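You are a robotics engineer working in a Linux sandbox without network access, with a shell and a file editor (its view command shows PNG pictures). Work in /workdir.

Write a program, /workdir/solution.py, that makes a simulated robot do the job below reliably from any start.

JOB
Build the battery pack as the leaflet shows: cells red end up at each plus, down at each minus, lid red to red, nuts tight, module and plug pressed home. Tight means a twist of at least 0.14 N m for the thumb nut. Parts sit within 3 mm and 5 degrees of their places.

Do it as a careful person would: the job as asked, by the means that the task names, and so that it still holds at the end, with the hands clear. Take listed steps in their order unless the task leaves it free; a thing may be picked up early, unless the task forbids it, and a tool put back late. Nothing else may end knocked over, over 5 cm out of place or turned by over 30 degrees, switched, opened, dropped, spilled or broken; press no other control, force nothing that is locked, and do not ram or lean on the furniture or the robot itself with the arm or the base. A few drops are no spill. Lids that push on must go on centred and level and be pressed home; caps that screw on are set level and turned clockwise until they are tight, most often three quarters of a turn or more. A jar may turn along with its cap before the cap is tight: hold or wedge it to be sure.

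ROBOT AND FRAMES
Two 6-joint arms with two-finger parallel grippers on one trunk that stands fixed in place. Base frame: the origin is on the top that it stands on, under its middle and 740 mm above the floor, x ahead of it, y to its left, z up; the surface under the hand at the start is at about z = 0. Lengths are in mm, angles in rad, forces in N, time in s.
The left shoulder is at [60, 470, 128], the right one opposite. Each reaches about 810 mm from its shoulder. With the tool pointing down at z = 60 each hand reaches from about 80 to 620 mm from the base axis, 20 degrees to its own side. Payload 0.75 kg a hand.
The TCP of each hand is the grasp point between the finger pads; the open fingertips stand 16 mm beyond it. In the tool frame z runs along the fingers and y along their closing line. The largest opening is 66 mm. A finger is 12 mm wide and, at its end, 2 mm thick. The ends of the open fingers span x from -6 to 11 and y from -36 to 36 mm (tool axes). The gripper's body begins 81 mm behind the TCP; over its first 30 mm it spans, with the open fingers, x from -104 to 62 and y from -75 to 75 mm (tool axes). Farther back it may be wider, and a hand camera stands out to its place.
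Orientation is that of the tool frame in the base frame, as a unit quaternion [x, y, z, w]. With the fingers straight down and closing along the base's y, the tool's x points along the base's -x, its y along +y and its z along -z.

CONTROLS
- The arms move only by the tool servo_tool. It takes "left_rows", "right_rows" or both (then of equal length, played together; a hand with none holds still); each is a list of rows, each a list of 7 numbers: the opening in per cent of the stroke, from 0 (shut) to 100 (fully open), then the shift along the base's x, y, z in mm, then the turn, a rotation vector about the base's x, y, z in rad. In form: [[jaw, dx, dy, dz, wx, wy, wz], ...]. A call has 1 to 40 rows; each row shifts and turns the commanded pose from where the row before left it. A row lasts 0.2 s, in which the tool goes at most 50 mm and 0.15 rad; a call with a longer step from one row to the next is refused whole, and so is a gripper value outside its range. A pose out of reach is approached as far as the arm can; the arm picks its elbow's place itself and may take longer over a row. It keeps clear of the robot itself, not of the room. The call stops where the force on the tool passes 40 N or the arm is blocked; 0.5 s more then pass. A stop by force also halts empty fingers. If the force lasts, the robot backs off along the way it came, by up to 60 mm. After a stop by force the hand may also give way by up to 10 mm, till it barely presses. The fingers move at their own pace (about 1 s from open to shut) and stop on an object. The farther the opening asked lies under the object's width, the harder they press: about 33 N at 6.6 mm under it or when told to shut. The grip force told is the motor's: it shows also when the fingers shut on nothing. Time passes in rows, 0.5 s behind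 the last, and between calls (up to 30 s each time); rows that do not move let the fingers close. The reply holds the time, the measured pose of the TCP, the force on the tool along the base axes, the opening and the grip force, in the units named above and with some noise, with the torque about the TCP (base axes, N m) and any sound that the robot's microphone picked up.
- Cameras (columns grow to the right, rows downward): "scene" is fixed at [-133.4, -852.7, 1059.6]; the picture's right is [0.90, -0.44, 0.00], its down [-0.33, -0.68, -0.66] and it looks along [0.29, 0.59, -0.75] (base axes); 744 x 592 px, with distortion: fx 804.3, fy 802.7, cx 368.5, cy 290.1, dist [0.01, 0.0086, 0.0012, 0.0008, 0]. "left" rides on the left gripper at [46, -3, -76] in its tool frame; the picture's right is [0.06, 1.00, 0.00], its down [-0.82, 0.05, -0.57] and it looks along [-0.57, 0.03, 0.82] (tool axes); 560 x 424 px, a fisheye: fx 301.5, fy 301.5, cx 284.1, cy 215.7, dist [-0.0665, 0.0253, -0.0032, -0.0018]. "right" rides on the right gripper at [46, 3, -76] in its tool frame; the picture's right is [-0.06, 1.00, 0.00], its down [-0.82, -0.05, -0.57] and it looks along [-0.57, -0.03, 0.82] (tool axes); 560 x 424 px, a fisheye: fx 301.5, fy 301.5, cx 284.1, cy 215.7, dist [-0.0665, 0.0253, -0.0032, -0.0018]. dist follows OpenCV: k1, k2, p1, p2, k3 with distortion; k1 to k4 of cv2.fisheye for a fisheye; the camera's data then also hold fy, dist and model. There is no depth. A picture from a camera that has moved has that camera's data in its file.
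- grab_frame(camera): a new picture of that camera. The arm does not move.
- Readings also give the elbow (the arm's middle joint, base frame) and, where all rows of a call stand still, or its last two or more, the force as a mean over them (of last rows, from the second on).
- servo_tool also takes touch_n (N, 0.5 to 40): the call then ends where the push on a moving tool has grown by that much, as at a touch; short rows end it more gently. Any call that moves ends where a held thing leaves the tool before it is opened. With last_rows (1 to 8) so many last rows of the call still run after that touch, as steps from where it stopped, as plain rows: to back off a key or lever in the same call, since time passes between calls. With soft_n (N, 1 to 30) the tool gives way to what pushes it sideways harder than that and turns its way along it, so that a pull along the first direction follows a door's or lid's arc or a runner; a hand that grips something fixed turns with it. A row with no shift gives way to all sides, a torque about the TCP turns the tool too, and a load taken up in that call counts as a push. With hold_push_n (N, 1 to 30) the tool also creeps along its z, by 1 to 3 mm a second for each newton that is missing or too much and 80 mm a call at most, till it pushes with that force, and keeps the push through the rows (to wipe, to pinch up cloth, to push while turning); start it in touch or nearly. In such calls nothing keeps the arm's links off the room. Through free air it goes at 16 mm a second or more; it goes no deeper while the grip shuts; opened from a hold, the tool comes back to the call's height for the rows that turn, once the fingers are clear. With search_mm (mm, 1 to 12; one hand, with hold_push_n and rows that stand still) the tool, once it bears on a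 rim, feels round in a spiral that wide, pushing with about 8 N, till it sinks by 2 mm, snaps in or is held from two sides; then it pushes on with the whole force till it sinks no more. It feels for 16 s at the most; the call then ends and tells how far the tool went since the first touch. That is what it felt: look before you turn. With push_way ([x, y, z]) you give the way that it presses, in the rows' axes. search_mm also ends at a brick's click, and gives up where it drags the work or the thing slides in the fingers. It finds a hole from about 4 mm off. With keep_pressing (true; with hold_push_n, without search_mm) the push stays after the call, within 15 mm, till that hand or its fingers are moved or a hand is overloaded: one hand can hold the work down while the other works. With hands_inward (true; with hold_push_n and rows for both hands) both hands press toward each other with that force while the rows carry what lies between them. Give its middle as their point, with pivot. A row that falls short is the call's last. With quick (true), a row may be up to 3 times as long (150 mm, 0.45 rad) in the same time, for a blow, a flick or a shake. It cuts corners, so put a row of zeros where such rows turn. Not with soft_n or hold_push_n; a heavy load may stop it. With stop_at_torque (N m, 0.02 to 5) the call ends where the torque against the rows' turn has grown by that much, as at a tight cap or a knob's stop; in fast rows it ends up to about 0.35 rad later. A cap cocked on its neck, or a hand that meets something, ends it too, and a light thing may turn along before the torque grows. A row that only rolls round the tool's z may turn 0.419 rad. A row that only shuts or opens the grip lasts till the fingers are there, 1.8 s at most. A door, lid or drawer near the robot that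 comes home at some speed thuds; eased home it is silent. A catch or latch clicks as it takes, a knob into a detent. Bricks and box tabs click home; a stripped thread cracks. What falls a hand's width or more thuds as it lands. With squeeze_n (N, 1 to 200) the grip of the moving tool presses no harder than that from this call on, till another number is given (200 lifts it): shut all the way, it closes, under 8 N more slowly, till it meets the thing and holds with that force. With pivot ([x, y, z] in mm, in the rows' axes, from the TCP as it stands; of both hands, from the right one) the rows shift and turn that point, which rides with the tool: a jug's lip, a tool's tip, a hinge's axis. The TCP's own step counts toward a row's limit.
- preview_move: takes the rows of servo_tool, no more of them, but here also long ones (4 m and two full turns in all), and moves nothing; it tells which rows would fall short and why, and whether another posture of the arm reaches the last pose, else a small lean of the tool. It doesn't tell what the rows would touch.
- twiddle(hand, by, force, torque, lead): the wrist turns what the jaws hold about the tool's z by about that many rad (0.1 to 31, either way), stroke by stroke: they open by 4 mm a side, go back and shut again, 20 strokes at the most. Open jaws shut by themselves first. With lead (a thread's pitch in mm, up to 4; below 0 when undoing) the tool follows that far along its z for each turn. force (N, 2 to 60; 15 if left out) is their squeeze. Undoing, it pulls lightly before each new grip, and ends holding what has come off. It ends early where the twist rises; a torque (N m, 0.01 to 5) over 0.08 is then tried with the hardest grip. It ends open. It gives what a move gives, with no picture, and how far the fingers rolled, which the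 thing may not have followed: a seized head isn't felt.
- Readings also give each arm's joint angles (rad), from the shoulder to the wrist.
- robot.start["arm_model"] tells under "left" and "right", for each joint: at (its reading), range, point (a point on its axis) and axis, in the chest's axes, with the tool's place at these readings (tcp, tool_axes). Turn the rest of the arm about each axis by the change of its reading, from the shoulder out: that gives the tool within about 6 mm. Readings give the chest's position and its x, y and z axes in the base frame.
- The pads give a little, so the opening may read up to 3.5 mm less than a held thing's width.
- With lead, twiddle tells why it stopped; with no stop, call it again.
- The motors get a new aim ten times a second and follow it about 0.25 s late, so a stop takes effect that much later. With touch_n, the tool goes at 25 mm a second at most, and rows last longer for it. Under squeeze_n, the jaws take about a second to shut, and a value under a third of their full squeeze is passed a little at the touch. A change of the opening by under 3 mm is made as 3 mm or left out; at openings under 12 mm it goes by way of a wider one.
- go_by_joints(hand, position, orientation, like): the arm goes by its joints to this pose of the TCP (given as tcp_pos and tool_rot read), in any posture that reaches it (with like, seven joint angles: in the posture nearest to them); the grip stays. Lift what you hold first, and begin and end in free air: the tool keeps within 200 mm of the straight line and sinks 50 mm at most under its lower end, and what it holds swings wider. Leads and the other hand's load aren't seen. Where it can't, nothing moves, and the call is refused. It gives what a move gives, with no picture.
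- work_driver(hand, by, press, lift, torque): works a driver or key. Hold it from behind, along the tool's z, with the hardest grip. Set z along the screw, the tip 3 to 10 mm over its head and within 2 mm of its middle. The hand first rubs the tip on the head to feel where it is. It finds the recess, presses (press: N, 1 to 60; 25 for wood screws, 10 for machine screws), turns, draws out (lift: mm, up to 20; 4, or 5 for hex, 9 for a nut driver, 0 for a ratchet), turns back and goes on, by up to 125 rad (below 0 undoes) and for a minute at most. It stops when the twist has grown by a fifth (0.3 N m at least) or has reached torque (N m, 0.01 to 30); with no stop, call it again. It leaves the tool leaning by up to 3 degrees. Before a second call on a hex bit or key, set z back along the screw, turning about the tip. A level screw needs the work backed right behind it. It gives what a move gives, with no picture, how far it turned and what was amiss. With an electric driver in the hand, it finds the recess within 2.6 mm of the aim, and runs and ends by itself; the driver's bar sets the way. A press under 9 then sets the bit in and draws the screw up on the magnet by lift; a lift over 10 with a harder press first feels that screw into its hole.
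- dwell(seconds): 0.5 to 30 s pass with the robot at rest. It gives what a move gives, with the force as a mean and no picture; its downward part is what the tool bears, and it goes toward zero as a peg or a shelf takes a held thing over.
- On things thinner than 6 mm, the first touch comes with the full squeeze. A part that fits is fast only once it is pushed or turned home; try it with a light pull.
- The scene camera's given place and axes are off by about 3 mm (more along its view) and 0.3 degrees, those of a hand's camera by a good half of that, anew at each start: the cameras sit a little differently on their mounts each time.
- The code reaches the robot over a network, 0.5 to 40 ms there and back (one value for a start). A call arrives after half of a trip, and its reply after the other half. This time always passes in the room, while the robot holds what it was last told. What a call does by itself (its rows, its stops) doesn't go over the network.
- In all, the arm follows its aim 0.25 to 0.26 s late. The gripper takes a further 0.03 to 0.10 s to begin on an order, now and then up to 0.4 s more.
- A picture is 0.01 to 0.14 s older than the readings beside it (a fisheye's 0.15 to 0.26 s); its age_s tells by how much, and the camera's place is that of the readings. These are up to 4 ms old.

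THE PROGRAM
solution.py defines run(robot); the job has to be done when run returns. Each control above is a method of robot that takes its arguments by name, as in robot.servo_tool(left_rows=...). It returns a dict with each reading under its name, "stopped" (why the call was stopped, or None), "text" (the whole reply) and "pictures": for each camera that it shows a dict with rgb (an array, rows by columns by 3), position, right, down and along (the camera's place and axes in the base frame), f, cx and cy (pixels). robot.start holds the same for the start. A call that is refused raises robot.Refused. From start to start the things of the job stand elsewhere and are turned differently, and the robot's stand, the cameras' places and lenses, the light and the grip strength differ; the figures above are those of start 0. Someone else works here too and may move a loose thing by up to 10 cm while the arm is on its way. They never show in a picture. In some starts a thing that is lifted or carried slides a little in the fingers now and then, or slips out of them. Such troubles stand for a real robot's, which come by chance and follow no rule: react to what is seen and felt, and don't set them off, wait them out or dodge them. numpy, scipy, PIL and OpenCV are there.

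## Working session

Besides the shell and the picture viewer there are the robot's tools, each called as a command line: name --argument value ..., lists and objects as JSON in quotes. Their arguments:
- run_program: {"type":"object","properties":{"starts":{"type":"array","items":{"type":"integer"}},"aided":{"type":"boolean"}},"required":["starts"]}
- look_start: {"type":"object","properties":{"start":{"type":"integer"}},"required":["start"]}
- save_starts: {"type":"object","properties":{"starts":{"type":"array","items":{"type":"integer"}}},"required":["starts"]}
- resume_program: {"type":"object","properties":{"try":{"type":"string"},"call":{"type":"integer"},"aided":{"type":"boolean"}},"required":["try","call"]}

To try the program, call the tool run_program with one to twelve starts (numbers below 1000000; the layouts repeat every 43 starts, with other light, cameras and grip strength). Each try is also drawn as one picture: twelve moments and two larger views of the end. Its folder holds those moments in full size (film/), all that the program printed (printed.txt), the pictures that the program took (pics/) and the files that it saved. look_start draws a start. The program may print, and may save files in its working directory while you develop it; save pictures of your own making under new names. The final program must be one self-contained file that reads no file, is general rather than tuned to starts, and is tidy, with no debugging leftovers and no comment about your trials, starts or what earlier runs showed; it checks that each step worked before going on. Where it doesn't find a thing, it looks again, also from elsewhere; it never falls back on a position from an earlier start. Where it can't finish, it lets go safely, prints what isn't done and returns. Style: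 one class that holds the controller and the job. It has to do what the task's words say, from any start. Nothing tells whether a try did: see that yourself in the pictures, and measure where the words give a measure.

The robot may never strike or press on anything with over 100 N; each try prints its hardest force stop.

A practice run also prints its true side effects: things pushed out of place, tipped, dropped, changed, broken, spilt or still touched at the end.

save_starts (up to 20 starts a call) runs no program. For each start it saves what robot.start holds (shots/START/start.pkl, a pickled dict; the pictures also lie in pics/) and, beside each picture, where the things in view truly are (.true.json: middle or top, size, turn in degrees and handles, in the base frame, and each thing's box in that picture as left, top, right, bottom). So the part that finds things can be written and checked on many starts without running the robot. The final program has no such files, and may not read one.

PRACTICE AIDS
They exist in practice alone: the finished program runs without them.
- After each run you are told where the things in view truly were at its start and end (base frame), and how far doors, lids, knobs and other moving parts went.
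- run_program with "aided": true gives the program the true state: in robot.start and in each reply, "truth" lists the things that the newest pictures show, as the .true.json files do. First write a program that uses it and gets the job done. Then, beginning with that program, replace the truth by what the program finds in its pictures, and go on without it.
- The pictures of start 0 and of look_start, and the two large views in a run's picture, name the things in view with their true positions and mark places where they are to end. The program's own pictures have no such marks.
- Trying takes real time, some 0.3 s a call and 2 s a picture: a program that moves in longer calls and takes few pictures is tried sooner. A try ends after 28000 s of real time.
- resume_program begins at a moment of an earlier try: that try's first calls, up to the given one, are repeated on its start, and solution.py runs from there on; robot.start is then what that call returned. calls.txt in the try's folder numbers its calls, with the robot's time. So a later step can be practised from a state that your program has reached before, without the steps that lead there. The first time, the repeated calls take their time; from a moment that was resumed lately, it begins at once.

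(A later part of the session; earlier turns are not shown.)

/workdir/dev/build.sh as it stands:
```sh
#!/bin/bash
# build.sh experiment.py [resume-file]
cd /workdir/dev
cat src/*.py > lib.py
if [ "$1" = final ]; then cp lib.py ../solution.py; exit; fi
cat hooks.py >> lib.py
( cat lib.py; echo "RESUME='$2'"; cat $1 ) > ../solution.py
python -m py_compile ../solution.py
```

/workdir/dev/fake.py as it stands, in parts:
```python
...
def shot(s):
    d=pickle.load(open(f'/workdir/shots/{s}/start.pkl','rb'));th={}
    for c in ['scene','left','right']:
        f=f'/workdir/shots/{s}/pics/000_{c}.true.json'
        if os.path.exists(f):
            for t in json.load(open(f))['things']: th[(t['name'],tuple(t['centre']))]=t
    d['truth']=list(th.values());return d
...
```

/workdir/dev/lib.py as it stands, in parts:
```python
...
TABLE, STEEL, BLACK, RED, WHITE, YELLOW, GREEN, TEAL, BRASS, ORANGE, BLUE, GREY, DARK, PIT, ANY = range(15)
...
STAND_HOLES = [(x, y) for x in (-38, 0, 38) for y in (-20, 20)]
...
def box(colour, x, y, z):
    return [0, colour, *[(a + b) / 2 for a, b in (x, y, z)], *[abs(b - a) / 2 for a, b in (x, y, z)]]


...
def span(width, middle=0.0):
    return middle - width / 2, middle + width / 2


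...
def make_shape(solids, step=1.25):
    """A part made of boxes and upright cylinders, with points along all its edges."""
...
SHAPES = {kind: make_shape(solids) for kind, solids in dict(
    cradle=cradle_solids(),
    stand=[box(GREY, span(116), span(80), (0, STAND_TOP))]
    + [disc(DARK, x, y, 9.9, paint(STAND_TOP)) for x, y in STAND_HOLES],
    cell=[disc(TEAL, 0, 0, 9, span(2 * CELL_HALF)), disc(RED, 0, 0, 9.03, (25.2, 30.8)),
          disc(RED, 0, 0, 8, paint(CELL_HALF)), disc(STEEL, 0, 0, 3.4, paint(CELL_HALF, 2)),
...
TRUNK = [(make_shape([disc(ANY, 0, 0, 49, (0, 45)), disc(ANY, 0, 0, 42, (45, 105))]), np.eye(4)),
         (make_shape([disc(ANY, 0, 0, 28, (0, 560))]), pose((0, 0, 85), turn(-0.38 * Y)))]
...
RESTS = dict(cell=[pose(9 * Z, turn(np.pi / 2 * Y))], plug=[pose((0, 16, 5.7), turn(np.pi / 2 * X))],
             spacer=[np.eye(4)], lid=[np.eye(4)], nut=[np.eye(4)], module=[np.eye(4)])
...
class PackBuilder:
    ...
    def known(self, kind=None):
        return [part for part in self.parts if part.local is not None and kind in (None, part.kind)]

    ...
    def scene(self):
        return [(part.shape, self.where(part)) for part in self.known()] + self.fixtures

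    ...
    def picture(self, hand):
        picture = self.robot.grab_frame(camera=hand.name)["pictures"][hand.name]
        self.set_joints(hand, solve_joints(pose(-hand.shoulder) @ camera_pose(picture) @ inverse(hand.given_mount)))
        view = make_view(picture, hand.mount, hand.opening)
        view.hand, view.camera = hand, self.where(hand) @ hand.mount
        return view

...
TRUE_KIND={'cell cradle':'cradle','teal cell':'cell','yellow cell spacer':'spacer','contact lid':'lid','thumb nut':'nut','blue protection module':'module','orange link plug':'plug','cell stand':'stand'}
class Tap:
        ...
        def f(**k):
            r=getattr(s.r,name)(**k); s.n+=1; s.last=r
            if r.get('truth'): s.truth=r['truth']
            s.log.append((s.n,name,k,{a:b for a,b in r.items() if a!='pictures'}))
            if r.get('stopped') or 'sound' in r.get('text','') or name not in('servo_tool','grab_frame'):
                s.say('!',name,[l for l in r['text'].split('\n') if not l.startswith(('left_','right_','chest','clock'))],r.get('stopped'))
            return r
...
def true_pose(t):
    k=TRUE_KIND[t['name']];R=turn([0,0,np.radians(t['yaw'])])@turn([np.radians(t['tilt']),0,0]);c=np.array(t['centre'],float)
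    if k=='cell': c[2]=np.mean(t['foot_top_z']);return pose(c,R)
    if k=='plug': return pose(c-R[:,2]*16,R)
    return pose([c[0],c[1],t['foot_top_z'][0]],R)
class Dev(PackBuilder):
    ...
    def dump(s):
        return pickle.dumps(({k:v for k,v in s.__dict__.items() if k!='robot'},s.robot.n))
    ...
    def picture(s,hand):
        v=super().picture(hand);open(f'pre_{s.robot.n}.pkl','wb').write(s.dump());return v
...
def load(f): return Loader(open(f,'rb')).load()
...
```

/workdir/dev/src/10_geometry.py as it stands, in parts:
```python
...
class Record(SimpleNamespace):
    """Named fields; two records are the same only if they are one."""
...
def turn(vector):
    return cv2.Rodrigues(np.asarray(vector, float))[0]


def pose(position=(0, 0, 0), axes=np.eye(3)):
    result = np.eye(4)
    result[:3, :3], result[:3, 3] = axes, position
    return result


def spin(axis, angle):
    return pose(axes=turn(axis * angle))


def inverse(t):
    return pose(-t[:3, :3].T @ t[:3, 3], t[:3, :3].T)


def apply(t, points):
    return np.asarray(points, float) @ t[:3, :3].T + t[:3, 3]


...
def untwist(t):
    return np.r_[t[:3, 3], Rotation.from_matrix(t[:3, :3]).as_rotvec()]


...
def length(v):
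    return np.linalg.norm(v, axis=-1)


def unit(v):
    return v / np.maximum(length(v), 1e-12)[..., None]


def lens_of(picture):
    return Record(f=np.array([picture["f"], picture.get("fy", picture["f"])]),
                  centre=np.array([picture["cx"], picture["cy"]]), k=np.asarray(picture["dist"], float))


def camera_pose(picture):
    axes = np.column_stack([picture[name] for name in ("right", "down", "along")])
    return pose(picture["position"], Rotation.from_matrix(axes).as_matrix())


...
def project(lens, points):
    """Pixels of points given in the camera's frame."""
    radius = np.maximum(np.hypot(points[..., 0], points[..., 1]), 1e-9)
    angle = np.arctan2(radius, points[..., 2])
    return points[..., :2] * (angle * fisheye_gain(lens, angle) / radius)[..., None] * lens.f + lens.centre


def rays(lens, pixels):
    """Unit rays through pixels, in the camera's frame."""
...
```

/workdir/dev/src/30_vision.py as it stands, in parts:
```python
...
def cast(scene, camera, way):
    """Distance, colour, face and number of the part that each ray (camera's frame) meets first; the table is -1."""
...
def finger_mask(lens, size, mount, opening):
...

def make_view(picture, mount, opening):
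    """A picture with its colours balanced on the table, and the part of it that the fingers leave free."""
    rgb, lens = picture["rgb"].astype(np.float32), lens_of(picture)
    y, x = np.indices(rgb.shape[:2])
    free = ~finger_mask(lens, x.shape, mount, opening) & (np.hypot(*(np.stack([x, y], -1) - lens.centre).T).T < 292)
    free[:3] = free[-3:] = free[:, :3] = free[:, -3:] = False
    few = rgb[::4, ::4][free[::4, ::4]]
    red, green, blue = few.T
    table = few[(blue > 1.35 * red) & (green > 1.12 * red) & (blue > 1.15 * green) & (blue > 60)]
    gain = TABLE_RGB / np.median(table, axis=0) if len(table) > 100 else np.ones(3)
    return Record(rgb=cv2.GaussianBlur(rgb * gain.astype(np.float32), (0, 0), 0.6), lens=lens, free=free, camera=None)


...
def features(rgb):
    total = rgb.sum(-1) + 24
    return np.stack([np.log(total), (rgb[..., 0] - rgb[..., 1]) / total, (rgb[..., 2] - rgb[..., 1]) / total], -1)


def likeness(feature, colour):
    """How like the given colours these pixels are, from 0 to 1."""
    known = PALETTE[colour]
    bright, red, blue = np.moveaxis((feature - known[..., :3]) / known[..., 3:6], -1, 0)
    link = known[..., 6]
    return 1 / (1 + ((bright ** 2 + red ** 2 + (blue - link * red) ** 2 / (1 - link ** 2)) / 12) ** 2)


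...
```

```bash
cd /workdir/dev; cat xs.py hooks.py fake.py x8.py
```

```text
K=[]
def err(b,h,T,tag):
    d=untwist(inverse(T)@b.where(h.held or h));d=np.r_[T[:3,:3]@d[:3],np.degrees(T[:3,:3]@d[3:])];r=b.robot.last
    b.say(tag,d.round(1).tolist(),r.get(h.name+'_force'),r.get(h.name+'_grip_width'))
    if h.name+'_force' in r and h.in_step: K.append((h.name,h.joints,h.command,r[h.name+'_force'],r[h.name+'_torque']));pickle.dump(K,open('K.pkl','wb'))
def pick(b,leg,part):
    h,g,e=leg.hand,leg.grasp,leg.first;up=75 if part.parent else 40
    T=lambda:b.where(part)@e@g.tool
    b.set_jaw(h,g.width+SPREAD);b.travel(h,raised(T(),55));b.look(h);b.glide(h,raised(T(),25));b.look(h);b.glide(h,raised(T(),8));b.glide(h,T(),30);err(b,h,T(),'at')
    b.set_jaw(h,0);err(b,h,T(),'shut')
    part.local=part.local@e;W=b.where(h);l=inverse(W)@b.where(part);l[1,3]=0
    b.assign(part,h,W@l,(1,.03,1,.03));h.held=part;l=part.local.copy()
    b.glide(h,raised(W,up));b.look(h);b.say('held',untwist(inverse(l)@part.local),h.opening)
def put(b,leg,c,depths):
    h,s=leg.hand,leg.seat
    P=lambda z:raised(b.where(s.parent)@s.local@leg.last,z);T=lambda z:P(z)@inverse(c.local)
    b.travel(h,T(s.hover));b.look(h);b.glide(h,T(s.hover-4));b.glide(h,T(s.entry+8));b.loosen(c,.3,.01,.3,.01);b.look(h);err(b,h,P(s.entry+8),'low')
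    b.glide(h,T(s.entry+3),20);err(b,h,P(s.entry+3),'low2')
    for z in depths: b.glide(h,T(z),20,False);err(b,h,P(0),'to %g'%z)
    b.loosen(c,.3,.01,.3,.01);b.look(h);err(b,h,P(0),'seen')
def release(b,leg,c):
    h,s=leg.hand,leg.seat
    b.glide(h,b.where(h),20,False);W=b.where(c)
    b.set_jaw(h,leg.grasp.width+SPREAD);h.held=None;b.assign(c,s.parent,W,(.7,.02,1,.02),s);b.glide(h,raised(b.where(h),45));b.look(h);b.say('seat',c.local[:3,3],np.degrees(untwist(inverse(s.local@leg.last)@c.local)[3:]))
def bring(b,c,goal,depths):
    while 1:
        t=time.time();leg=b.plan(c,goal);b.say('PLAN',c.kind,leg.hand.name,GRASPS[c.kind].index(leg.grasp),leg.seat is goal,leg.seat.local[:3,3],'%.1fs'%(time.time()-t))
        pick(b,leg,c);put(b,leg,c,depths if leg.seat is goal else [-2])
        if leg.seat is goal: return leg
        release(b,leg,c);b.keep('relay')


# ================= development hooks
import pickle, time, sys, os, traceback
np.set_printoptions(precision=2, suppress=True, linewidth=200)
TRUE_KIND={'cell cradle':'cradle','teal cell':'cell','yellow cell spacer':'spacer','contact lid':'lid','thumb nut':'nut','blue protection module':'module','orange link plug':'plug','cell stand':'stand'}
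class Tap:
    def __init__(s,robot): s.r=robot; s.start=robot.start; s.Refused=robot.Refused; s.n=0; s.log=[]; s.truth=robot.start.get('truth'); s.f=open('log.txt','w'); s.t0=time.time()
    def say(s,*a):
        print(s.n,*a,file=s.f,flush=True)
    def __getattr__(s,name):
        def f(**k):
            r=getattr(s.r,name)(**k); s.n+=1; s.last=r
            if r.get('truth'): s.truth=r['truth']
            s.log.append((s.n,name,k,{a:b for a,b in r.items() if a!='pictures'}))
            if r.get('stopped') or 'sound' in r.get('text','') or name not in('servo_tool','grab_frame'):
                s.say('!',name,[l for l in r['text'].split('\n') if not l.startswith(('left_','right_','chest','clock'))],r.get('stopped'))
            return r
        return f
def true_pose(t):
    k=TRUE_KIND[t['name']];R=turn([0,0,np.radians(t['yaw'])])@turn([np.radians(t['tilt']),0,0]);c=np.array(t['centre'],float)
    if k=='cell': c[2]=np.mean(t['foot_top_z']);return pose(c,R)
    if k=='plug': return pose(c-R[:,2]*16,R)
    return pose([c[0],c[1],t['foot_top_z'][0]],R)
class Dev(PackBuilder):
    def say(s,*a): s.robot.say(*a)
    def dump(s):
        return pickle.dumps(({k:v for k,v in s.__dict__.items() if k!='robot'},s.robot.n))
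    def keep(s,tag):
        open(f'ck_{s.robot.n}.pkl','wb').write(s.dump());s.say('== checkpoint',tag)
    def picture(s,hand):
        v=super().picture(hand);open(f'pre_{s.robot.n}.pkl','wb').write(s.dump());return v
    def refine(s,view,parts=None):
        if type(s.robot.r).__name__=='Fake':
            for p in s.known(): p.match=1.
            return
        t=time.time();c=view.camera.copy();super().refine(view,parts);d=untwist(inverse(c)@view.camera)
        s.say('  fit',view.hand.name[0],'%.1fmm %.2fdeg'%(length(d[:3]),np.degrees(length(d[3:]))),' '.join('%s%d:%.2f'%(p.kind[:2],s.parts.index(p),p.match) for p in s.known() if p.match>0),'%.1fs'%(time.time()-t))
        open(f'post_{s.robot.n}.pkl','wb').write(s.dump())
    def from_truth(s):
        th={}
        for t in s.robot.start['truth']+s.robot.grab_frame(camera='scene')['truth']: th[(t['name'],tuple(t['centre']))]=t
        for t in sorted(th.values(),key=lambda t:'stand' not in t['name']):
            if 'leaflet' in t['name'] and 'battery' in t['name']:
                T=pose(t['centre'][:2]+[0],turn([0,0,np.radians(t['yaw'])]))@pose((0,-96.5,0),turn(-.47*X))
                s.fixtures.append((make_shape([box(ANY,span(420),(0,100),(0,300))]),T))
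            k=TRUE_KIND.get(t['name'])
            if not k: continue
            p=[p for p in s.parts if p.kind==k and p.local is None][0];T=true_pose(t)
            if k=='cell' and T[2,3]>20:
                l=apply(inverse(s.where(s.stand)),T[:3,3]);x,y=min(STAND_HOLES,key=lambda h:length(l[:2]-h))
                s.assign(p,s.stand,s.where(s.stand)@pose((x,y,37.5))@spin(X,np.radians(t['tilt'])),(.4,0,.2,.01),(x,y))
            else: s.assign(p,None,T,(1,.02 if k!='cell' else .3,.1,.002))
class Loader(pickle.Unpickler):
    def find_class(s,m,n): return Record if n=='Record' else super().find_class(m,n)
def load(f): return Loader(open(f,'rb')).load()
def revive(f):
    b=Dev.__new__(Dev);d,n=load(f);b.__dict__.update(d)
    for p in b.parts: p.shape=SHAPES[p.kind]
    for h in b.hands:
        if not hasattr(h,'play'): h.bias,h.play=h.lag[:,0],PLAY
    return b,n
def run(robot):
    import __main__
    sys.modules.setdefault(Record.__module__,__main__)
    if not hasattr(sys.modules[Record.__module__],'Record'): sys.modules[Record.__module__].Record=Record
    tap=Tap(robot)
    try:
        if RESUME:
            b,tap.n=revive(RESUME);b.robot=tap;tap.last=robot.start
            if type(robot).__name__=='Fake': robot.T={h.name:pose(h.shoulder)@chain(h.joints)[-1] for h in b.hands}
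        else: b=Dev(tap)
        experiment(b)
    except Exception:
        tap.say(traceback.format_exc());print(traceback.format_exc()[-150:])
    pickle.dump(tap.log,open('calls.pkl','wb'));print('calls',tap.n,'real %.0f s'%(time.time()-tap.t0))
# kinematic stand-in for the robot: for crash tests only
import sys,os,pickle,json,importlib.util,numpy as np
from scipy.spatial.transform import Rotation
def load_solution(path='/workdir/solution.py'):
    sp=importlib.util.spec_from_file_location('solution',path);m=importlib.util.module_from_spec(sp);sys.modules['solution']=m;sp.loader.exec_module(m);return m
def shot(s):
    d=pickle.load(open(f'/workdir/shots/{s}/start.pkl','rb'));th={}
    for c in ['scene','left','right']:
        f=f'/workdir/shots/{s}/pics/000_{c}.true.json'
        if os.path.exists(f):
            for t in json.load(open(f))['things']: th[(t['name'],tuple(t['centre']))]=t
    d['truth']=list(th.values());return d
class Fake:
    class Refused(Exception): pass
    def __init__(s,n,m):
        s.start=shot(n);s.m=m;s.T={h:m.pose(s.start[h+'_tcp_pos'],Rotation.from_quat(s.start[h+'_tool_rot']).as_matrix()) for h in('left','right')};s.w={h:66.1 for h in s.T}
        s.M={h:m.inverse(s.T[h])@m.camera_pose(s.start['pictures'][h]) for h in s.T};s.rows=0
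    def reply(s):
        r=dict(stopped=None,text='')
        for h,T in s.T.items(): r.update({h+'_tcp_pos':T[:3,3].copy(),h+'_tool_rot':Rotation.from_matrix(T[:3,:3]).as_quat(),h+'_grip_width':s.w[h],h+'_force':np.zeros(3),h+'_torque':np.zeros(3),h+"_finger_force":0,h+"_joint angles":[0]*7})
        return r
    def servo_tool(s,**k):
        for h in s.T:
            for r in k.get(h+'_rows',[]):
                assert np.linalg.norm(r[1:4])<=50 and np.linalg.norm(r[4:])<=.15,r
                s.T[h]=s.m.pose(s.T[h][:3,3]+r[1:4],s.m.turn(r[4:])@s.T[h][:3,:3]);s.w[h]=r[0]*.661;s.rows+=1
        return s.reply()
    def go_by_joints(s,hand,position,orientation,like):
        s.T[hand]=s.m.pose(position,Rotation.from_quat(orientation).as_matrix());return s.reply()
    def preview_move(s,**k): return dict(text='')
    def grab_frame(s,camera):
        p=dict(s.start['pictures'][camera])
        if camera!='scene':
            C=s.T[camera]@s.M[camera];p.update(position=C[:3,3],right=C[:3,0],down=C[:3,1],along=C[:3,2])
        return dict(pictures={camera:p},truth=[],text='')
if __name__=='__main__':
    os.makedirs('/tmp/fake',exist_ok=True);os.chdir('/tmp/fake');m=load_solution();m.run(Fake(int(sys.argv[1]),m))
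K=[]
def err(b,h,T,tag):
    d=untwist(inverse(T)@b.where(h.held or h));d=np.r_[T[:3,:3]@d[:3],np.degrees(T[:3,:3]@d[3:])];r=b.robot.last
    b.say(tag,d.round(1).tolist(),r.get(h.name+'_force'),r.get(h.name+'_grip_width'))
    if h.name+'_force' in r and h.in_step: K.append((h.name,h.joints,h.command,r[h.name+'_force'],r[h.name+'_torque']));pickle.dump(K,open('K.pkl','wb'))
def pick(b,leg,part):
    h,g,e=leg.hand,leg.grasp,leg.first;up=75 if part.parent else 40
    T=lambda:b.where(part)@e@g.tool
    b.set_jaw(h,g.width+SPREAD);b.travel(h,raised(T(),55));b.look(h);b.glide(h,raised(T(),25));b.look(h);b.glide(h,raised(T(),8));b.glide(h,T(),30);err(b,h,T(),'at')
    b.set_jaw(h,0);err(b,h,T(),'shut')
    part.local=part.local@e;W=b.where(h);l=inverse(W)@b.where(part);l[1,3]=0
    b.assign(part,h,W@l,(1,.03,1,.03));h.held=part;l=part.local.copy()
    b.glide(h,raised(W,up));b.look(h);b.say('held',untwist(inverse(l)@part.local),h.opening)
def put(b,leg,c,depths):
    h,s=leg.hand,leg.seat
    P=lambda z:raised(b.where(s.parent)@s.local@leg.last,z);T=lambda z:P(z)@inverse(c.local)
    b.travel(h,T(s.hover));b.look(h);b.glide(h,T(s.hover-4));b.glide(h,T(s.entry+8));b.loosen(c,.3,.01,.3,.01);b.look(h);err(b,h,P(s.entry+8),'low')
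    b.glide(h,T(s.entry+3),20);err(b,h,P(s.entry+3),'low2')
    for z in depths: b.glide(h,T(z),20,False);err(b,h,P(0),'to %g'%z)
    b.loosen(c,.3,.01,.3,.01);b.look(h);err(b,h,P(0),'seen')
def release(b,leg,c):
    h,s=leg.hand,leg.seat
    b.glide(h,b.where(h),20,False);W=b.where(c)
    b.set_jaw(h,leg.grasp.width+SPREAD);h.held=None;b.assign(c,s.parent,W,(.7,.02,1,.02),s);b.glide(h,raised(b.where(h),45));b.look(h);b.say('seat',c.local[:3,3],np.degrees(untwist(inverse(s.local@leg.last)@c.local)[3:]))
def bring(b,c,goal,depths):
    while 1:
        t=time.time();leg=b.plan(c,goal);b.say('PLAN',c.kind,leg.hand.name,GRASPS[c.kind].index(leg.grasp),leg.seat is goal,leg.seat.local[:3,3],'%.1fs'%(time.time()-t))
        pick(b,leg,c);put(b,leg,c,depths if leg.seat is goal else [-2])
        if leg.seat is goal: return leg
        release(b,leg,c);b.keep('relay')
def experiment(b):
    L,h=b.hands;n=b.parts[10];g=GRASPS['nut'][0];sp,lid,n1,n2,mod,plug=b.parts[8:]
    def show(tag):
        r=b.robot.last;t=[t for t in r['truth'] if 'nut' in t['name'] and t['centre'][2]>50];c=[t for t in r['truth'] if 'cradle' in t['name']]
        b.say(tag,'lag %.0f'%(1e3*(h.command-h.joints)[5]),'T',r['right_torque'][2],'F',r['right_force'],'w',h.opening,(b.where(h)@inverse(g.tool))[:3,3]-b.where(n)[:3,3] if n.parent is not h else '',[(x['centre'],x['yaw']) for x in t+c],r['stopped'] or '')
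    def roll(a,step=.3,push=0,**o):
        k=int(np.ceil(abs(a)/step));q=b.pushing(h,np.r_[q0[:5],h.joints[5]],0*Z,push);q[5]=h.command[5]
        b.send(h,np.array([q+np.r_[0,0,0,0,0,a*min(i,k)/k] for i in range(0,k+3)]),**o)
    def at(q6):
        q=b.joints_for(h,b.where(n)@g.tool);q[5]=q6;return q

    b.say([t for t in b.robot.start['truth'] if 'nut' in t['name']][0])
    for dz,push,step in ((0,0,.1),(0,0,.1),(0,0,.1),(-3,0,.1),(-3,0,.1),(-3,8,.1),(-3,8,.1),(-2,0,.4),(-2,0,.4),(-2,0,.4)):
        b.set_jaw(h,32);q=b.joints_for(h,raised(b.where(n)@g.tool,dz));q[5]=b.random.uniform(-1,-.6);b.drive(h,[q],400);b.loosen(b.cradle,1,.01);b.look(h)
        for k in range(2): b.nudge(h,10*Z,apply(raised(b.where(n)@g.tool,dz),10*Z))
        b.set_jaw(h,0);q0=h.joints;show('grip');o=[]
        for k in range(8 if step<.2 else 2):
            roll(step,step,push);r=b.robot.last;o.append('%.2f/%.1f/%d'%(r['right_torque'][2],h.opening,[t['yaw'] for t in r['truth'] if 'nut' in t['name'] and t['centre'][2]>50][0]))
        b.say('   ',*o,r['right_finger_force'])
    b.set_jaw(h,32);b.glide(h,raised(b.where(h),15));b.look(h);b.glide(h,raised(b.where(h),30));b.keep('nut')
    for c,x in((mod,MODULE_X),(plug,PLUG_X)):
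        leg=bring(b,c,make_seat(lid,pose((x,0,11)),8,38),[4]);h=leg.hand;b.keep('set');P=b.where(lid)@leg.seat.local@leg.last
        for F in (4,8,14,20,28,0):
            q=b.pushing(h,h.joints,c.local[:3,3],F);b.send(h,np.linspace(h.command,q,5)[[1,2,3,4,4]]);err(b,h,P,'F%d'%F)
        b.loosen(c,.5,.02,2,.03);b.look(h);err(b,h,P,'seen')
        release(b,leg,c);b.keep(c.kind)
```

```bash
cd /workdir; ls; ls runs dev/runs 2>/dev/null | head -60; ls shots/4 shots/4/pics; cat shots/4/pics/000_scene.true.json | head -c 2500
```

```text
__pycache__
dev
pics
runs
shots
solution.py
start0
runs:
002_start1
005_start0
006_start0
007_start0
008_start21
008_start28
008_start35
008_start4
009_start4
010_start4
011_start4
012_start4
013_start4
014_start4
015_start4
016_start4
017_start4
018_start4
019_start4
020_start4
021_start4
022_start4
023_start4
024_start4
shots/4:
pics
start.pkl

shots/4/pics:
000_left.json
000_left.png
000_left.true.json
000_right.json
000_right.png
000_right.true.json
000_scene.json
000_scene.png
000_scene.true.json
{"time_s": 0.0, "things": [{"name": "cell cradle", "centre": [246.0, 34.0, 45.0], "size": [196.0, 72.0, 91.0], "yaw": -90.0, "tilt": 0, "foot_top_z": [0.0, 91.0], "box": [335, 227, 469, 361]}, {"name": "teal cell", "centre": [184.0, 251.0, 38.0], "size": [18.0, 18.0, 65.0], "yaw": -65.0, "tilt": 0, "foot_top_z": [5.0, 70.0], "box": [315, 395, 332, 432]}, {"name": "teal cell", "centre": [131.0, 268.0, 38.0], "size": [18.0, 18.0, 65.0], "yaw": -15.0, "tilt": 180, "foot_top_z": [5.0, 70.0], "box": [337, 431, 354, 470]}, {"name": "teal cell", "centre": [164.0, 200.0, 38.0], "size": [18.0, 18.0, 65.0], "yaw": 35.0, "tilt": 0, "foot_top_z": [5.0, 70.0], "box": [359, 377, 374, 415]}, {"name": "teal cell", "centre": [148.0, 234.0, 38.0], "size": [18.0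, 18.0, 65.0], "yaw": 85.0, "tilt": 180, "foot_top_z": [5.0, 70.0], "box": [348, 403, 364, 441]}, {"name": "teal cell", "centre": [289.0, 329.0, 9.0], "size": [18.0, 18.0, 65.0], "yaw": 11.0, "tilt": 90, "foot_top_z": [0.0, 18.0]}, {"name": "teal cell", "centre": [200.0, 217.0, 38.0], "size": [18.0, 18.0, 65.0], "yaw": -175.0, "tilt": 180, "foot_top_z": [5.0, 70.0], "box": [325, 369, 342, 407]}, {"name": "yellow cell spacer", "centre": [119.0, -115.0, 6.0], "size": [174.0, 30.0, 12.0], "yaw": -44.0, "tilt": 0, "foot_top_z": [0.0, 12.0], "box": [521, 241, 570, 342]}, {"name": "contact lid", "centre": [282.0, -250.0, 10.0], "size": [174.0, 30.0, 19.0], "yaw": -81.0, "tilt": 0, "foot_top_z": [0.0, 19.0], "box": [469, 153, 539, 227]}, {"name": "thumb nut", "centre": [324.0, -80.0, 8.0], "size": [21.0, 21.0, 16.0], "yaw": 117.0, "tilt": 0, "foot_top_z": [0.0, 16.0], "box": [407, 222, 421, 237]}, {"name": "thumb nut", "centre": [340.0, -219.0, 8.0], "size": [21.0, 21.0, 16.0], "yaw": -103.0, "tilt": 0, "foot_top_z": [0.0, 16.0], "box": [457, 172, 471, 187]}, {"name": "blue protection module", "centre": [287.0, 454.0, 9.0], "size": [46.0, 26.0, 19.0], "yaw": 109.0, "tilt": 0, "foot_top_z": [0.0, 19.0], "box": [111, 471, 154, 515]}, {"name": "orange link plug", "centre": [464.0, -217.0, 6.0], "size": [19.0, 12.0, 32.0], "yaw": -162.0, "tilt": 90, "foot_top_z": [0.0, 12.0], "box": [396, 140, 411, 155]}, {"name": "battery pack leaflet", "centre": [550.0, 44.0, 133.0], "size": [420.0, 193.0, 265.0], "yaw": -94.0, "tilt": 0, "foot_top_z": [0.0, 265.0], "box": [56, -14, 391, 287]}, {"name": "cell stand", "centre": [166.0, 243.0, 10.0], "size": [116.0, 80.0, 20.0], "yaw": -65.0, "tilt": 0, "foot_top_z": [0.0, 20.0], "box": [291, 38
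```

View /workdir/shots/4/pics/000_scene.png

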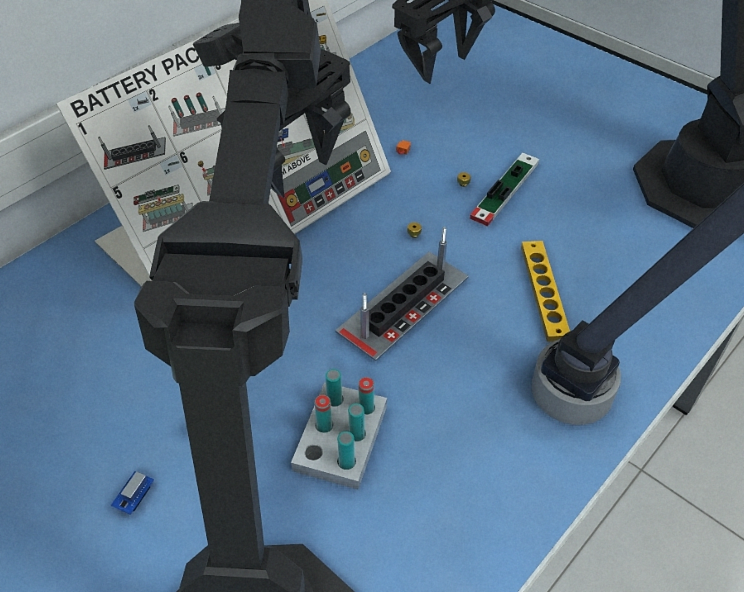

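View /workdir/shots/4/pics/000_left.png

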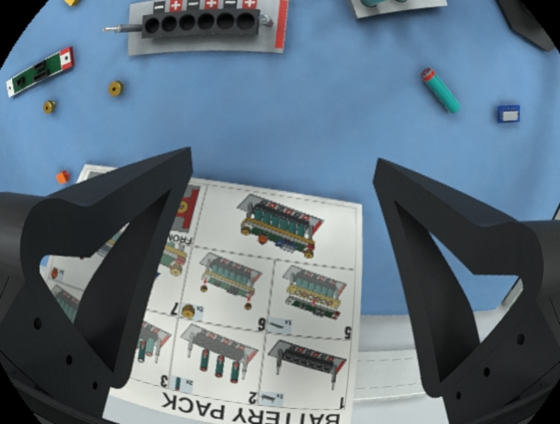

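```bash
cd /workdir/dev; python - <<'E'
import re
def sub(f,a,b):
    s=open(f).read();assert a in s,(f,a);open(f,'w').write(s.replace(a,b))
sub('src/10_geometry.py','''def lens_of(picture):
    return Record(f=np.array([picture["f"], picture.get("fy", picture["f"])]),
                  centre=np.array([picture["cx"], picture["cy"]]), k=np.asarray(picture["dist"], float))
''','''def lens_of(picture):
    """Every lens is taken as a fisheye; for an ordinary one, the series of the tangent gives the coefficients."""
    k = picture.get("dist", [0] * 5)
    if len(k) != 4:
        k = (1 / 3 + k[0], 2 / 15 + k[0] + k[1], 17 / 315, 62 / 2835)
    return Record(f=np.array([picture["f"], picture.get("fy", picture["f"])]),
                  centre=np.array([picture["cx"], picture["cy"]]), k=np.asarray(k, float))
''')
sub('src/30_vision.py','''def make_view(picture, mount, opening):
    """A picture with its colours balanced on the table, and the part of it that the fingers leave free."""
    rgb, lens = picture["rgb"].astype(np.float32), lens_of(picture)
    y, x = np.indices(rgb.shape[:2])
    free = ~finger_mask(lens, x.shape, mount, opening) & (np.hypot(*(np.stack([x, y], -1) - lens.centre).T).T < 292)
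''','''def make_view(picture, mount=None, opening=0.0):
    """A picture with its colours balanced on the table, and the part of it that the fingers leave free."""
    rgb, lens = picture["rgb"].astype(np.float32), lens_of(picture)
    y, x = np.indices(rgb.shape[:2])
    free = np.ones(x.shape, bool)
    if mount is not None:
        free = ~finger_mask(lens, x.shape, mount, opening) & (length(np.stack([x, y], -1) - lens.centre) < 292)
''')
sub('src/30_vision.py','''    return Record(rgb=cv2.GaussianBlur(rgb * gain.astype(np.float32), (0, 0), 0.6), lens=lens, free=free, camera=None)''',
'''    return Record(rgb=cv2.GaussianBlur(rgb * gain.astype(np.float32), (0, 0), 0.6), lens=lens, free=free,
                  camera=camera_pose(picture), hand=None, maps=None)''')
E
cat > src/35_detect.py <<'E'


# ---------------------------------------------------------------- finding parts by their colours

WORK_LOW, WORK_HIGH = np.array([[-100, -600], [640, 600]])
LEAFLET = make_shape([box(ANY, span(430), (-3, 100), (0, 303))])
LEAFLET_LEAN = spin(X, -0.47)


def on_table(place):
    return pose((*place[:2], 0), turn(place[2] * Z))


def in_work_area(points):
    return ((points[..., :2] > WORK_LOW) & (points[..., :2] < WORK_HIGH)).all(-1)


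def grouped(groups, weights):
    """A pattern: groups of points, each of one colour."""
    sizes = [len(points) for _, points in groups]
    return Record(point=np.concatenate([points for _, points in groups]), weight=np.divide(weights, sum(weights)),
                  colour=np.repeat([colour for colour, _ in groups], sizes),
                  mean=np.repeat(np.eye(len(sizes)) / sizes, sizes, 0))


def make_pattern(scene, eye, margin):
    """What an eye sees of a thing that stands at the origin, and of the table just round it."""
    shape, where = scene[0]
    ahead, radius, size = apply(where, shape.middle) - eye, shape.radius + margin + 6, 100
    across = unit(np.cross(ahead, (1, 0.618, 0)))
    grid = np.linspace(-radius, radius, size)
    way = unit(ahead + grid[:, None, None] * across + grid[:, None] * unit(np.cross(ahead, across))).reshape(-1, 3)
    distance, colour, _, number = cast(scene, pose(eye), way)
    hit, step = number >= 0, grid[1] - grid[0]
    height = np.median(eye[2] + way[hit, 2] * distance[hit]) / 2
    points = eye + way * np.where(hit, distance, (height - eye[2]) / way[:, 2].clip(None, -0.01))[:, None]
    out = step * cv2.distanceTransform((~hit).astype(np.uint8).reshape(size, size), cv2.DIST_L2, 5).ravel()
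    groups, weights = [], []
    for own in np.setdiff1d(colour[hit], ANY):
        inside = np.flatnonzero(cv2.erode((colour == own).astype(np.uint8).reshape(size, size), np.ones((2, 2))))
        if len(inside) > 0.02 * hit.sum():
            groups.append((own, points[inside[np.linspace(0, len(inside) - 1, 10 + int(len(inside) ** 0.5)).astype(int)]]))
            weights.append(len(inside) ** 0.5)
    ring = np.flatnonzero((out > margin) & (out < margin + max(2, step)))
    return grouped([*groups, (TABLE, points[ring[::1 + len(ring) // 70]])], [*weights, 0.6 * sum(weights)])


def leaflet_pattern():
    """The leaflet's white margins, and the table in front of it and beside its lower corners."""
    def line(start, end, lean=LEAFLET_LEAN):
        return apply(lean, np.linspace(start, end, 25))

    return grouped([(WHITE, line((-205, 0, 5), (205, 0, 5))), (TABLE, line((-215, -6, 0), (215, -6, 0), np.eye(4))),
                    (WHITE, np.concatenate([line((x, 0, 5), (x, 0, 250)) for x in (-205, 205)])),
                    (TABLE, np.concatenate([line((x, 0, 0), (x, 0, 70)) for x in (-217, 217)]))], [1, 1, 1, 1])


def pattern_scores(view, maps, pattern, places):
    """For each place (x, y and turn), how well all the pattern's colours are met, from 0 to 1."""
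    flat = (pattern.point[:, 0] + 1j * pattern.point[:, 1]) * np.exp(1j * places[:, 2:])
    points = np.stack([flat.real + places[:, :1], flat.imag + places[:, 1:2], flat.real * 0 + pattern.point[:, 2]], -1)
    x, y = np.moveaxis(project(view.lens, apply(inverse(view.camera), points)).round().astype(int), -1, 0)
    like = maps[pattern.colour, y.clip(0, maps.shape[1] - 1), x.clip(0, maps.shape[2] - 1)]
    return (np.exp(np.log(like @ pattern.mean + 0.1) @ pattern.weight) - 0.1) * in_work_area(places)


def climb(view, maps, pattern, places, spreads, random):
    """Improves each of these places by random steps of falling size."""
    radius = length(pattern.point[:, :2]).mean()
    for spread in spreads:
        steps = random.standard_normal((len(places), 40 + 160 // len(places), 3)) * random.random((len(places), 1, 3))
        steps[:, 0] = 0
        tries = places[:, None] + 1.5 * spread * steps * [1, 1, 1 / radius]
        scores = pattern_scores(view, maps, pattern, tries.reshape(-1, 3)).reshape(len(places), -1)
        places = tries[np.arange(len(places)), scores.argmax(1)]
    return places, scores.max(1)


def distinct(places, scores, apart, count):
    """The best places, leaving out those that differ little from a better one."""
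    kept, places = [], places[np.argsort(-scores)]
    while len(places) and len(kept) < count:
        kept.append(places[0])
        places = places[(length(places[:, :2] - places[0, :2]) > apart) | (np.cos(places[:, 2] - places[0, 2]) < 0.85)]
    return np.array(kept).reshape(-1, 3)


def propose(view, maps, pattern, random):
    """Likely places of a pattern, grown from pixels that have one of its colours."""
    seeds, eye = [np.zeros((0, 3))], view.camera[:3, 3]
    for colour in np.setdiff1d(pattern.colour, TABLE):
        pixels, own = np.argwhere(maps[colour] > 0.6)[:, ::-1], pattern.point[pattern.colour == colour]
        if len(pixels) > 5:
            way = rays(view.lens, random.choice(pixels, 3000)) @ view.camera[:3, :3].T
            point, yaw = random.choice(own, 3000), random.uniform(-np.pi, np.pi, 3000)
            met = eye + way * ((point[:, 2] - eye[2]) / way[:, 2].clip(None, -0.01))[:, None]
            flat = (point[:, 0] + 1j * point[:, 1]) * np.exp(1j * yaw)
            seeds.append(np.c_[met[:, 0] - flat.real, met[:, 1] - flat.imag, yaw][in_work_area(met)][:1000])
    places, radius = np.concatenate(seeds), length(pattern.point[:, :2]).mean()
    if not len(places):
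        return places
    places = distinct(places, pattern_scores(view, maps, pattern, places), radius / 2, 30)
    places, scores = climb(view, maps, pattern, places, radius / np.array([3, 4, 6, 10]), random)
    best = distinct(places, scores, radius / 2, 3)
    places = np.concatenate([best + [0, 0, np.pi / 2 * quarter] for quarter in range(4)])
    places, scores = climb(view, maps, pattern, places, radius / np.array([5, 8, 12, 20, 30]), random)
    return distinct(places[scores > 0.6 * scores.max()], scores[scores > 0.6 * scores.max()], radius / 2, 6)


def colour_maps(view, scene):
    """How like each colour every pixel is; where fingers or known things are, no colour counts for or against."""
    if view.maps is None:
        feature = features(view.rgb)
        view.maps = np.array([likeness(feature, colour) for colour in range(ANY)])
    height, width = view.free.shape
    pixel = np.moveaxis(np.mgrid[1:height:3, 1:width:3][::-1], 0, -1)
    taken = cast(scene, view.camera, rays(view.lens, pixel.reshape(-1, 2)))[3].reshape(pixel.shape[:2]) >= 0
    taken = cv2.resize(cv2.dilate(taken.astype(np.uint8), np.ones((3, 3))), (width, height)) > 0
    maps = np.where(view.free & ~taken, view.maps, np.float32(0.1))
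    maps[TABLE][taken | ~view.free] = 0.6
    return maps


def detect(view, maps, scene, random):
    """The best score and place of a thing that is given as it stands at the origin."""
    low = apply(scene[0][1], scene[0][0].middle)[2]
    found = [(0.0, np.zeros(3))]
    for place in propose(view, maps, make_pattern(scene, 3000 * Z, 3 + min(low, 8)), random):
        for spreads in ((4, 3, 2), (2, 1, 0.5)):
            eye = apply(inverse(on_table(place)), view.camera[:3, 3])
            pattern = make_pattern(scene, eye, 0.8 + 1.5 * length(eye) / view.lens.f[0])
            (place,), (score,) = climb(view, maps, pattern, place[None], spreads, random)
        found.append((score, place))
    return max(found, key=lambda pair: pair[0])
E
cat > d1.py <<'E'
import sys;from lib import *;from fake import shot
from multiprocessing import Pool
REST=dict(RESTS,cradle=[np.eye(4)],stand=[np.eye(4)])
def truth_place(t):
    k=TRUE_KIND[t['name']];T=true_pose(t)
    if k in('cell','plug'):
        R=T[:3,:3]@REST[k][0][:3,:3].T;a=T[:3,2];b=REST[k][0][:3,2];return np.r_[t['centre'][:2],np.arctan2(a[1],a[0])-np.arctan2(b[1],b[0])]
    return np.r_[t['centre'][:2],np.radians(t['yaw'])]
def one(s):
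    d=shot(s);rnd=np.random.default_rng(0);out=[]
    v=make_view(d['pictures']['scene']);t0=time.time();known=list(TRUNK)
    maps=colour_maps(v,known);pat=leaflet_pattern();pl=propose(v,maps,pat,rnd);pl,sc=climb(v,maps,pat,pl,(8,4,2,1),rnd);p=pl[sc.argmax()]
    t=[t for t in d['truth'] if t['name']=='battery pack leaflet'][0];T=pose(t['centre'][:2]+[0],turn([0,0,np.radians(t['yaw'])]))@pose((0,-96.5,0));e=untwist(inverse(T)@on_table(p))
    out.append((s,'leaflet',sc.max(),length(e[:2]),np.degrees(e[5]),e[:2]));known.append((LEAFLET,T@LEAFLET_LEAN))
    for k in ['cradle','stand','spacer','lid','module','plug','nut','nut','nut','cell','cell','cell']:
        maps=colour_maps(v,known);sc,p=detect(v,maps,[(SHAPES[k],REST[k][0])],rnd)
        c=[truth_place(t) for t in d['truth'] if TRUE_KIND.get(t['name'])==k and (k!='cell' or t['tilt']==90)] or [np.r_[999,999,0]]
        c=min(c,key=lambda c:length(c[:2]-p[:2]));per={'spacer':np.pi,'stand':np.pi,'nut':1e-6}.get(k,2*np.pi);dy=(p[2]-c[2]+per/2)%per-per/2
        out.append((s,k,sc,length(c[:2]-p[:2]),np.degrees(dy),p[:2]))
        if sc>.4 and length(c[:2]-p[:2])<20:
            known.append((SHAPES[k],on_table(p)@REST[k][0]))
            if k=='stand':
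                for x,y in STAND_HOLES: known.append((SHAPES['cell'],on_table(p)@pose((x,y,37.7))))
        elif k in('nut','cell'): out[-1]=out[-1]
    return out,time.time()-t0
if __name__=='__main__':
    R=Pool(2).map(one,range(int(sys.argv[1]),int(sys.argv[2])));O=[o for r,_ in R for o in r];print('time',np.mean([t for _,t in R]))
    for k in ['leaflet','cradle','stand','spacer','lid','module','plug','nut','cell']:
        g=[o for o in O if o[1]==k and o[3]<20];b=[o for o in O if o[1]==k and o[3]>=20]
        print(k,len(g),'score',np.percentile([o[2] for o in g],[0,10,50,100]),'err',np.percentile([o[3] for o in g],[50,90,100]),'yaw',np.percentile([abs(o[4]) for o in g],[50,80,90,100]),'false',[(o[0],round(o[2],2)) for o in sorted(b,key=lambda o:-o[2])[:5]])
    pickle.dump(O,open('d1.pkl','wb'))
E
export OMP_NUM_THREADS=1; ./build.sh x8.py; time python d1.py 0 43
```

```text
multiprocessing.pool.RemoteTraceback: 
"""
Traceback (most recent call last):
  File "/workdir/dev/d1.py", line 13, in one
    t=[t for t in d['truth'] if t['name']=='battery pack leaflet'][0];T=pose(t['centre'][:2]+[0],turn([0,0,np.radians(t['yaw'])]))@pose((0,-96.5,0));e=untwist(inverse(T)@on_table(p))
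      ~~~~~~~~~~~~~~~~~~~~~~~~~~~~~~~~~~~~~~~~~~~~~~~~~~~~~~~~~~~~^^^
IndexError: list index out of range
"""

The above exception was the direct cause of the following exception:

Traceback (most recent call last):
  File "/workdir/dev/d1.py", line 27, in <module>
    R=Pool(2).map(one,range(int(sys.argv[1]),int(sys.argv[2])));O=[o for r,_ in R for o in r];print('time',np.mean([t for _,t in R]))
IndexError: list index out of range

real	0m30.430s
user	0m52.699s
sys	0m1.023s
```

```bash
cd /workdir/dev; python - <<'E'
from fake import shot
for s in range(47):
    d=shot(s);n=[t['name'] for t in d['truth']]
    if 'battery pack leaflet' not in n or s==0: print(s,sorted(set(n)))
E
```

```text
0 ['battery pack leaflet', 'blue protection module', 'cell cradle', 'cell stand', 'contact lid', 'orange link plug', 'teal cell', 'thumb nut', 'yellow cell spacer']
2 []
8 []
9 []
12 []
13 []
38 ['blue protection module', 'cell cradle', 'contact lid', 'orange link plug', 'teal cell', 'thumb nut', 'yellow cell spacer']
45 []
```

```bash
cd /workdir; ls shots/2 shots/2/pics shots/8/pics; head -c 300 shots/2/pics/000_scene.true.json; python - <<'E'
import pickle
d=pickle.load(open('/workdir/shots/2/start.pkl','rb'));print(d.keys())
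E
```

```text
shots/2:
pics
start.pkl

shots/2/pics:
000_left.json
000_left.png
000_right.json
000_right.png
000_scene.json
000_scene.png

shots/8/pics:
000_left.json
000_left.png
000_right.json
000_right.png
000_scene.json
000_scene.png
dict_keys(['stopped', 'text', 'clock', 'left_tcp_pos', 'left_tool_rot', 'left_force', 'left_torque', 'left_grip_width', 'left_finger_force', 'left_joint angles', 'left_elbow', 'right_tcp_pos', 'right_tool_rot', 'right_force', 'right_torque', 'right_grip_width', 'right_finger_force', 'right_joint angles', 'right_elbow', 'chest position', 'chest axes', 'pictures', 'arm_model'])head: cannot open 'shots/2/pics/000_scene.true.json' for reading: No such file or directory
```

```bash
cd /workdir/dev; sed -i "s/R=Pool(2).map(one,range(int(sys.argv\[1\]),int(sys.argv\[2\])))/R=Pool(2).map(one,[s for s in range(int(sys.argv[1]),int(sys.argv[2])) if s not in(2,8,9,12,13,38,45)])/" d1.py; export OMP_NUM_THREADS=1; time python d1.py 0 47
```

```text
time 1.9645900130271912
leaflet 16 score [0.71 0.74 0.8  0.94] err [ 7.81 14.43 16.66] yaw [0.62 0.81 0.99 1.03] false [(21, np.float64(0.82)), (23, np.float64(0.79)), (39, np.float64(0.78)), (43, np.float64(0.77)), (31, np.float64(0.76))]
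cradle 39 score [0.73 0.86 0.95 0.99] err [ 6.59 13.14 19.71] yaw [0.41 0.76 1.01 1.29] false [(10, np.float64(0.87))]
stand 18 score [0.57 0.61 0.66 0.82] err [11.3  16.46 19.09] yaw [ 5.76 23.88 60.49 87.12] false [(31, np.float64(0.73)), (44, np.float64(0.7)), (30, np.float64(0.68)), (19, np.float64(0.67)), (0, np.float64(0.66))]
spacer 33 score [0.59 0.72 0.95 0.98] err [ 5.37  9.68 16.65] yaw [0.25 0.65 0.87 3.25] false [(19, np.float64(0.81)), (4, np.float64(0.8)), (37, np.float64(0.75)), (22, np.float64(0.69)), (21, np.float64(0.59))]
lid 35 score [0.53 0.65 0.81 0.88] err [ 5.6  11.55 15.31] yaw [0.41 0.88 1.4  4.7 ] false [(4, np.float64(0.82)), (39, np.float64(0.53)), (31, np.float64(0.5)), (30, np.float64(0.48)), (42, np.float64(0.48))]
module 31 score [0.53 0.62 0.69 0.95] err [ 6.82 12.84 15.74] yaw [  5.02 169.15 177.51 179.6 ] false [(29, np.float64(0.6)), (36, np.float64(0.6)), (10, np.float64(0.58)), (28, np.float64(0.58)), (14, np.float64(0.57))]
plug 33 score [0.6  0.9  0.95 0.98] err [ 6.2  12.18 13.71] yaw [  3.97   9.34 123.69 170.43] false [(4, np.float64(0.96)), (6, np.float64(0.59)), (10, np.float64(0.57)), (7, np.float64(0.56)), (39, np.float64(0.53))]
nut 73 score [0.26 0.61 0.69 0.82] err [ 5.49 14.12 19.66] yaw [0. 0. 0. 0.] false [(21, np.float64(0.56)), (19, np.float64(0.53)), (42, np.float64(0.53)), (37, np.float64(0.52)), (4, np.float64(0.5))]
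cell 34 score [0.61 0.64 0.8  0.95] err [ 6.43 12.52 18.29] yaw [ 86.23 147.19 162.54 176.21] false [(42, np.float64(0.73)), (7, np.float64(0.73)), (44, np.float64(0.71)), (36, np.float64(0.71)), (7, np.float64(0.71))]
real	0m40.940s
user	1m17.696s
sys	0m1.031s
```

```bash
cd /workdir/dev; cat > d2.py <<'E'
from lib import *;from fake import shot
COL=np.array([(60,90,140),(150,150,160),(30,30,30),(255,0,0),(255,255,255),(255,255,0),(0,140,0),(0,220,200),(170,130,0),(255,130,0),(0,0,255),(120,120,100),(70,50,70),(0,0,0)],np.uint8)
rows=[]
for s in map(int,sys.argv[1:]):
    v=make_view(shot(s)['pictures']['scene']);colour_maps(v,[]);m=v.maps;l=COL[m.argmax(0)];l[m.max(0)<.3]=(255,0,255)
    rows.append(np.hstack([v.rgb.clip(0,255).astype(np.uint8),l]))
cv2.imwrite('m1.png',np.vstack(rows)[...,::-1])
E
python d2.py 21 7
```

```text
(no output)
```

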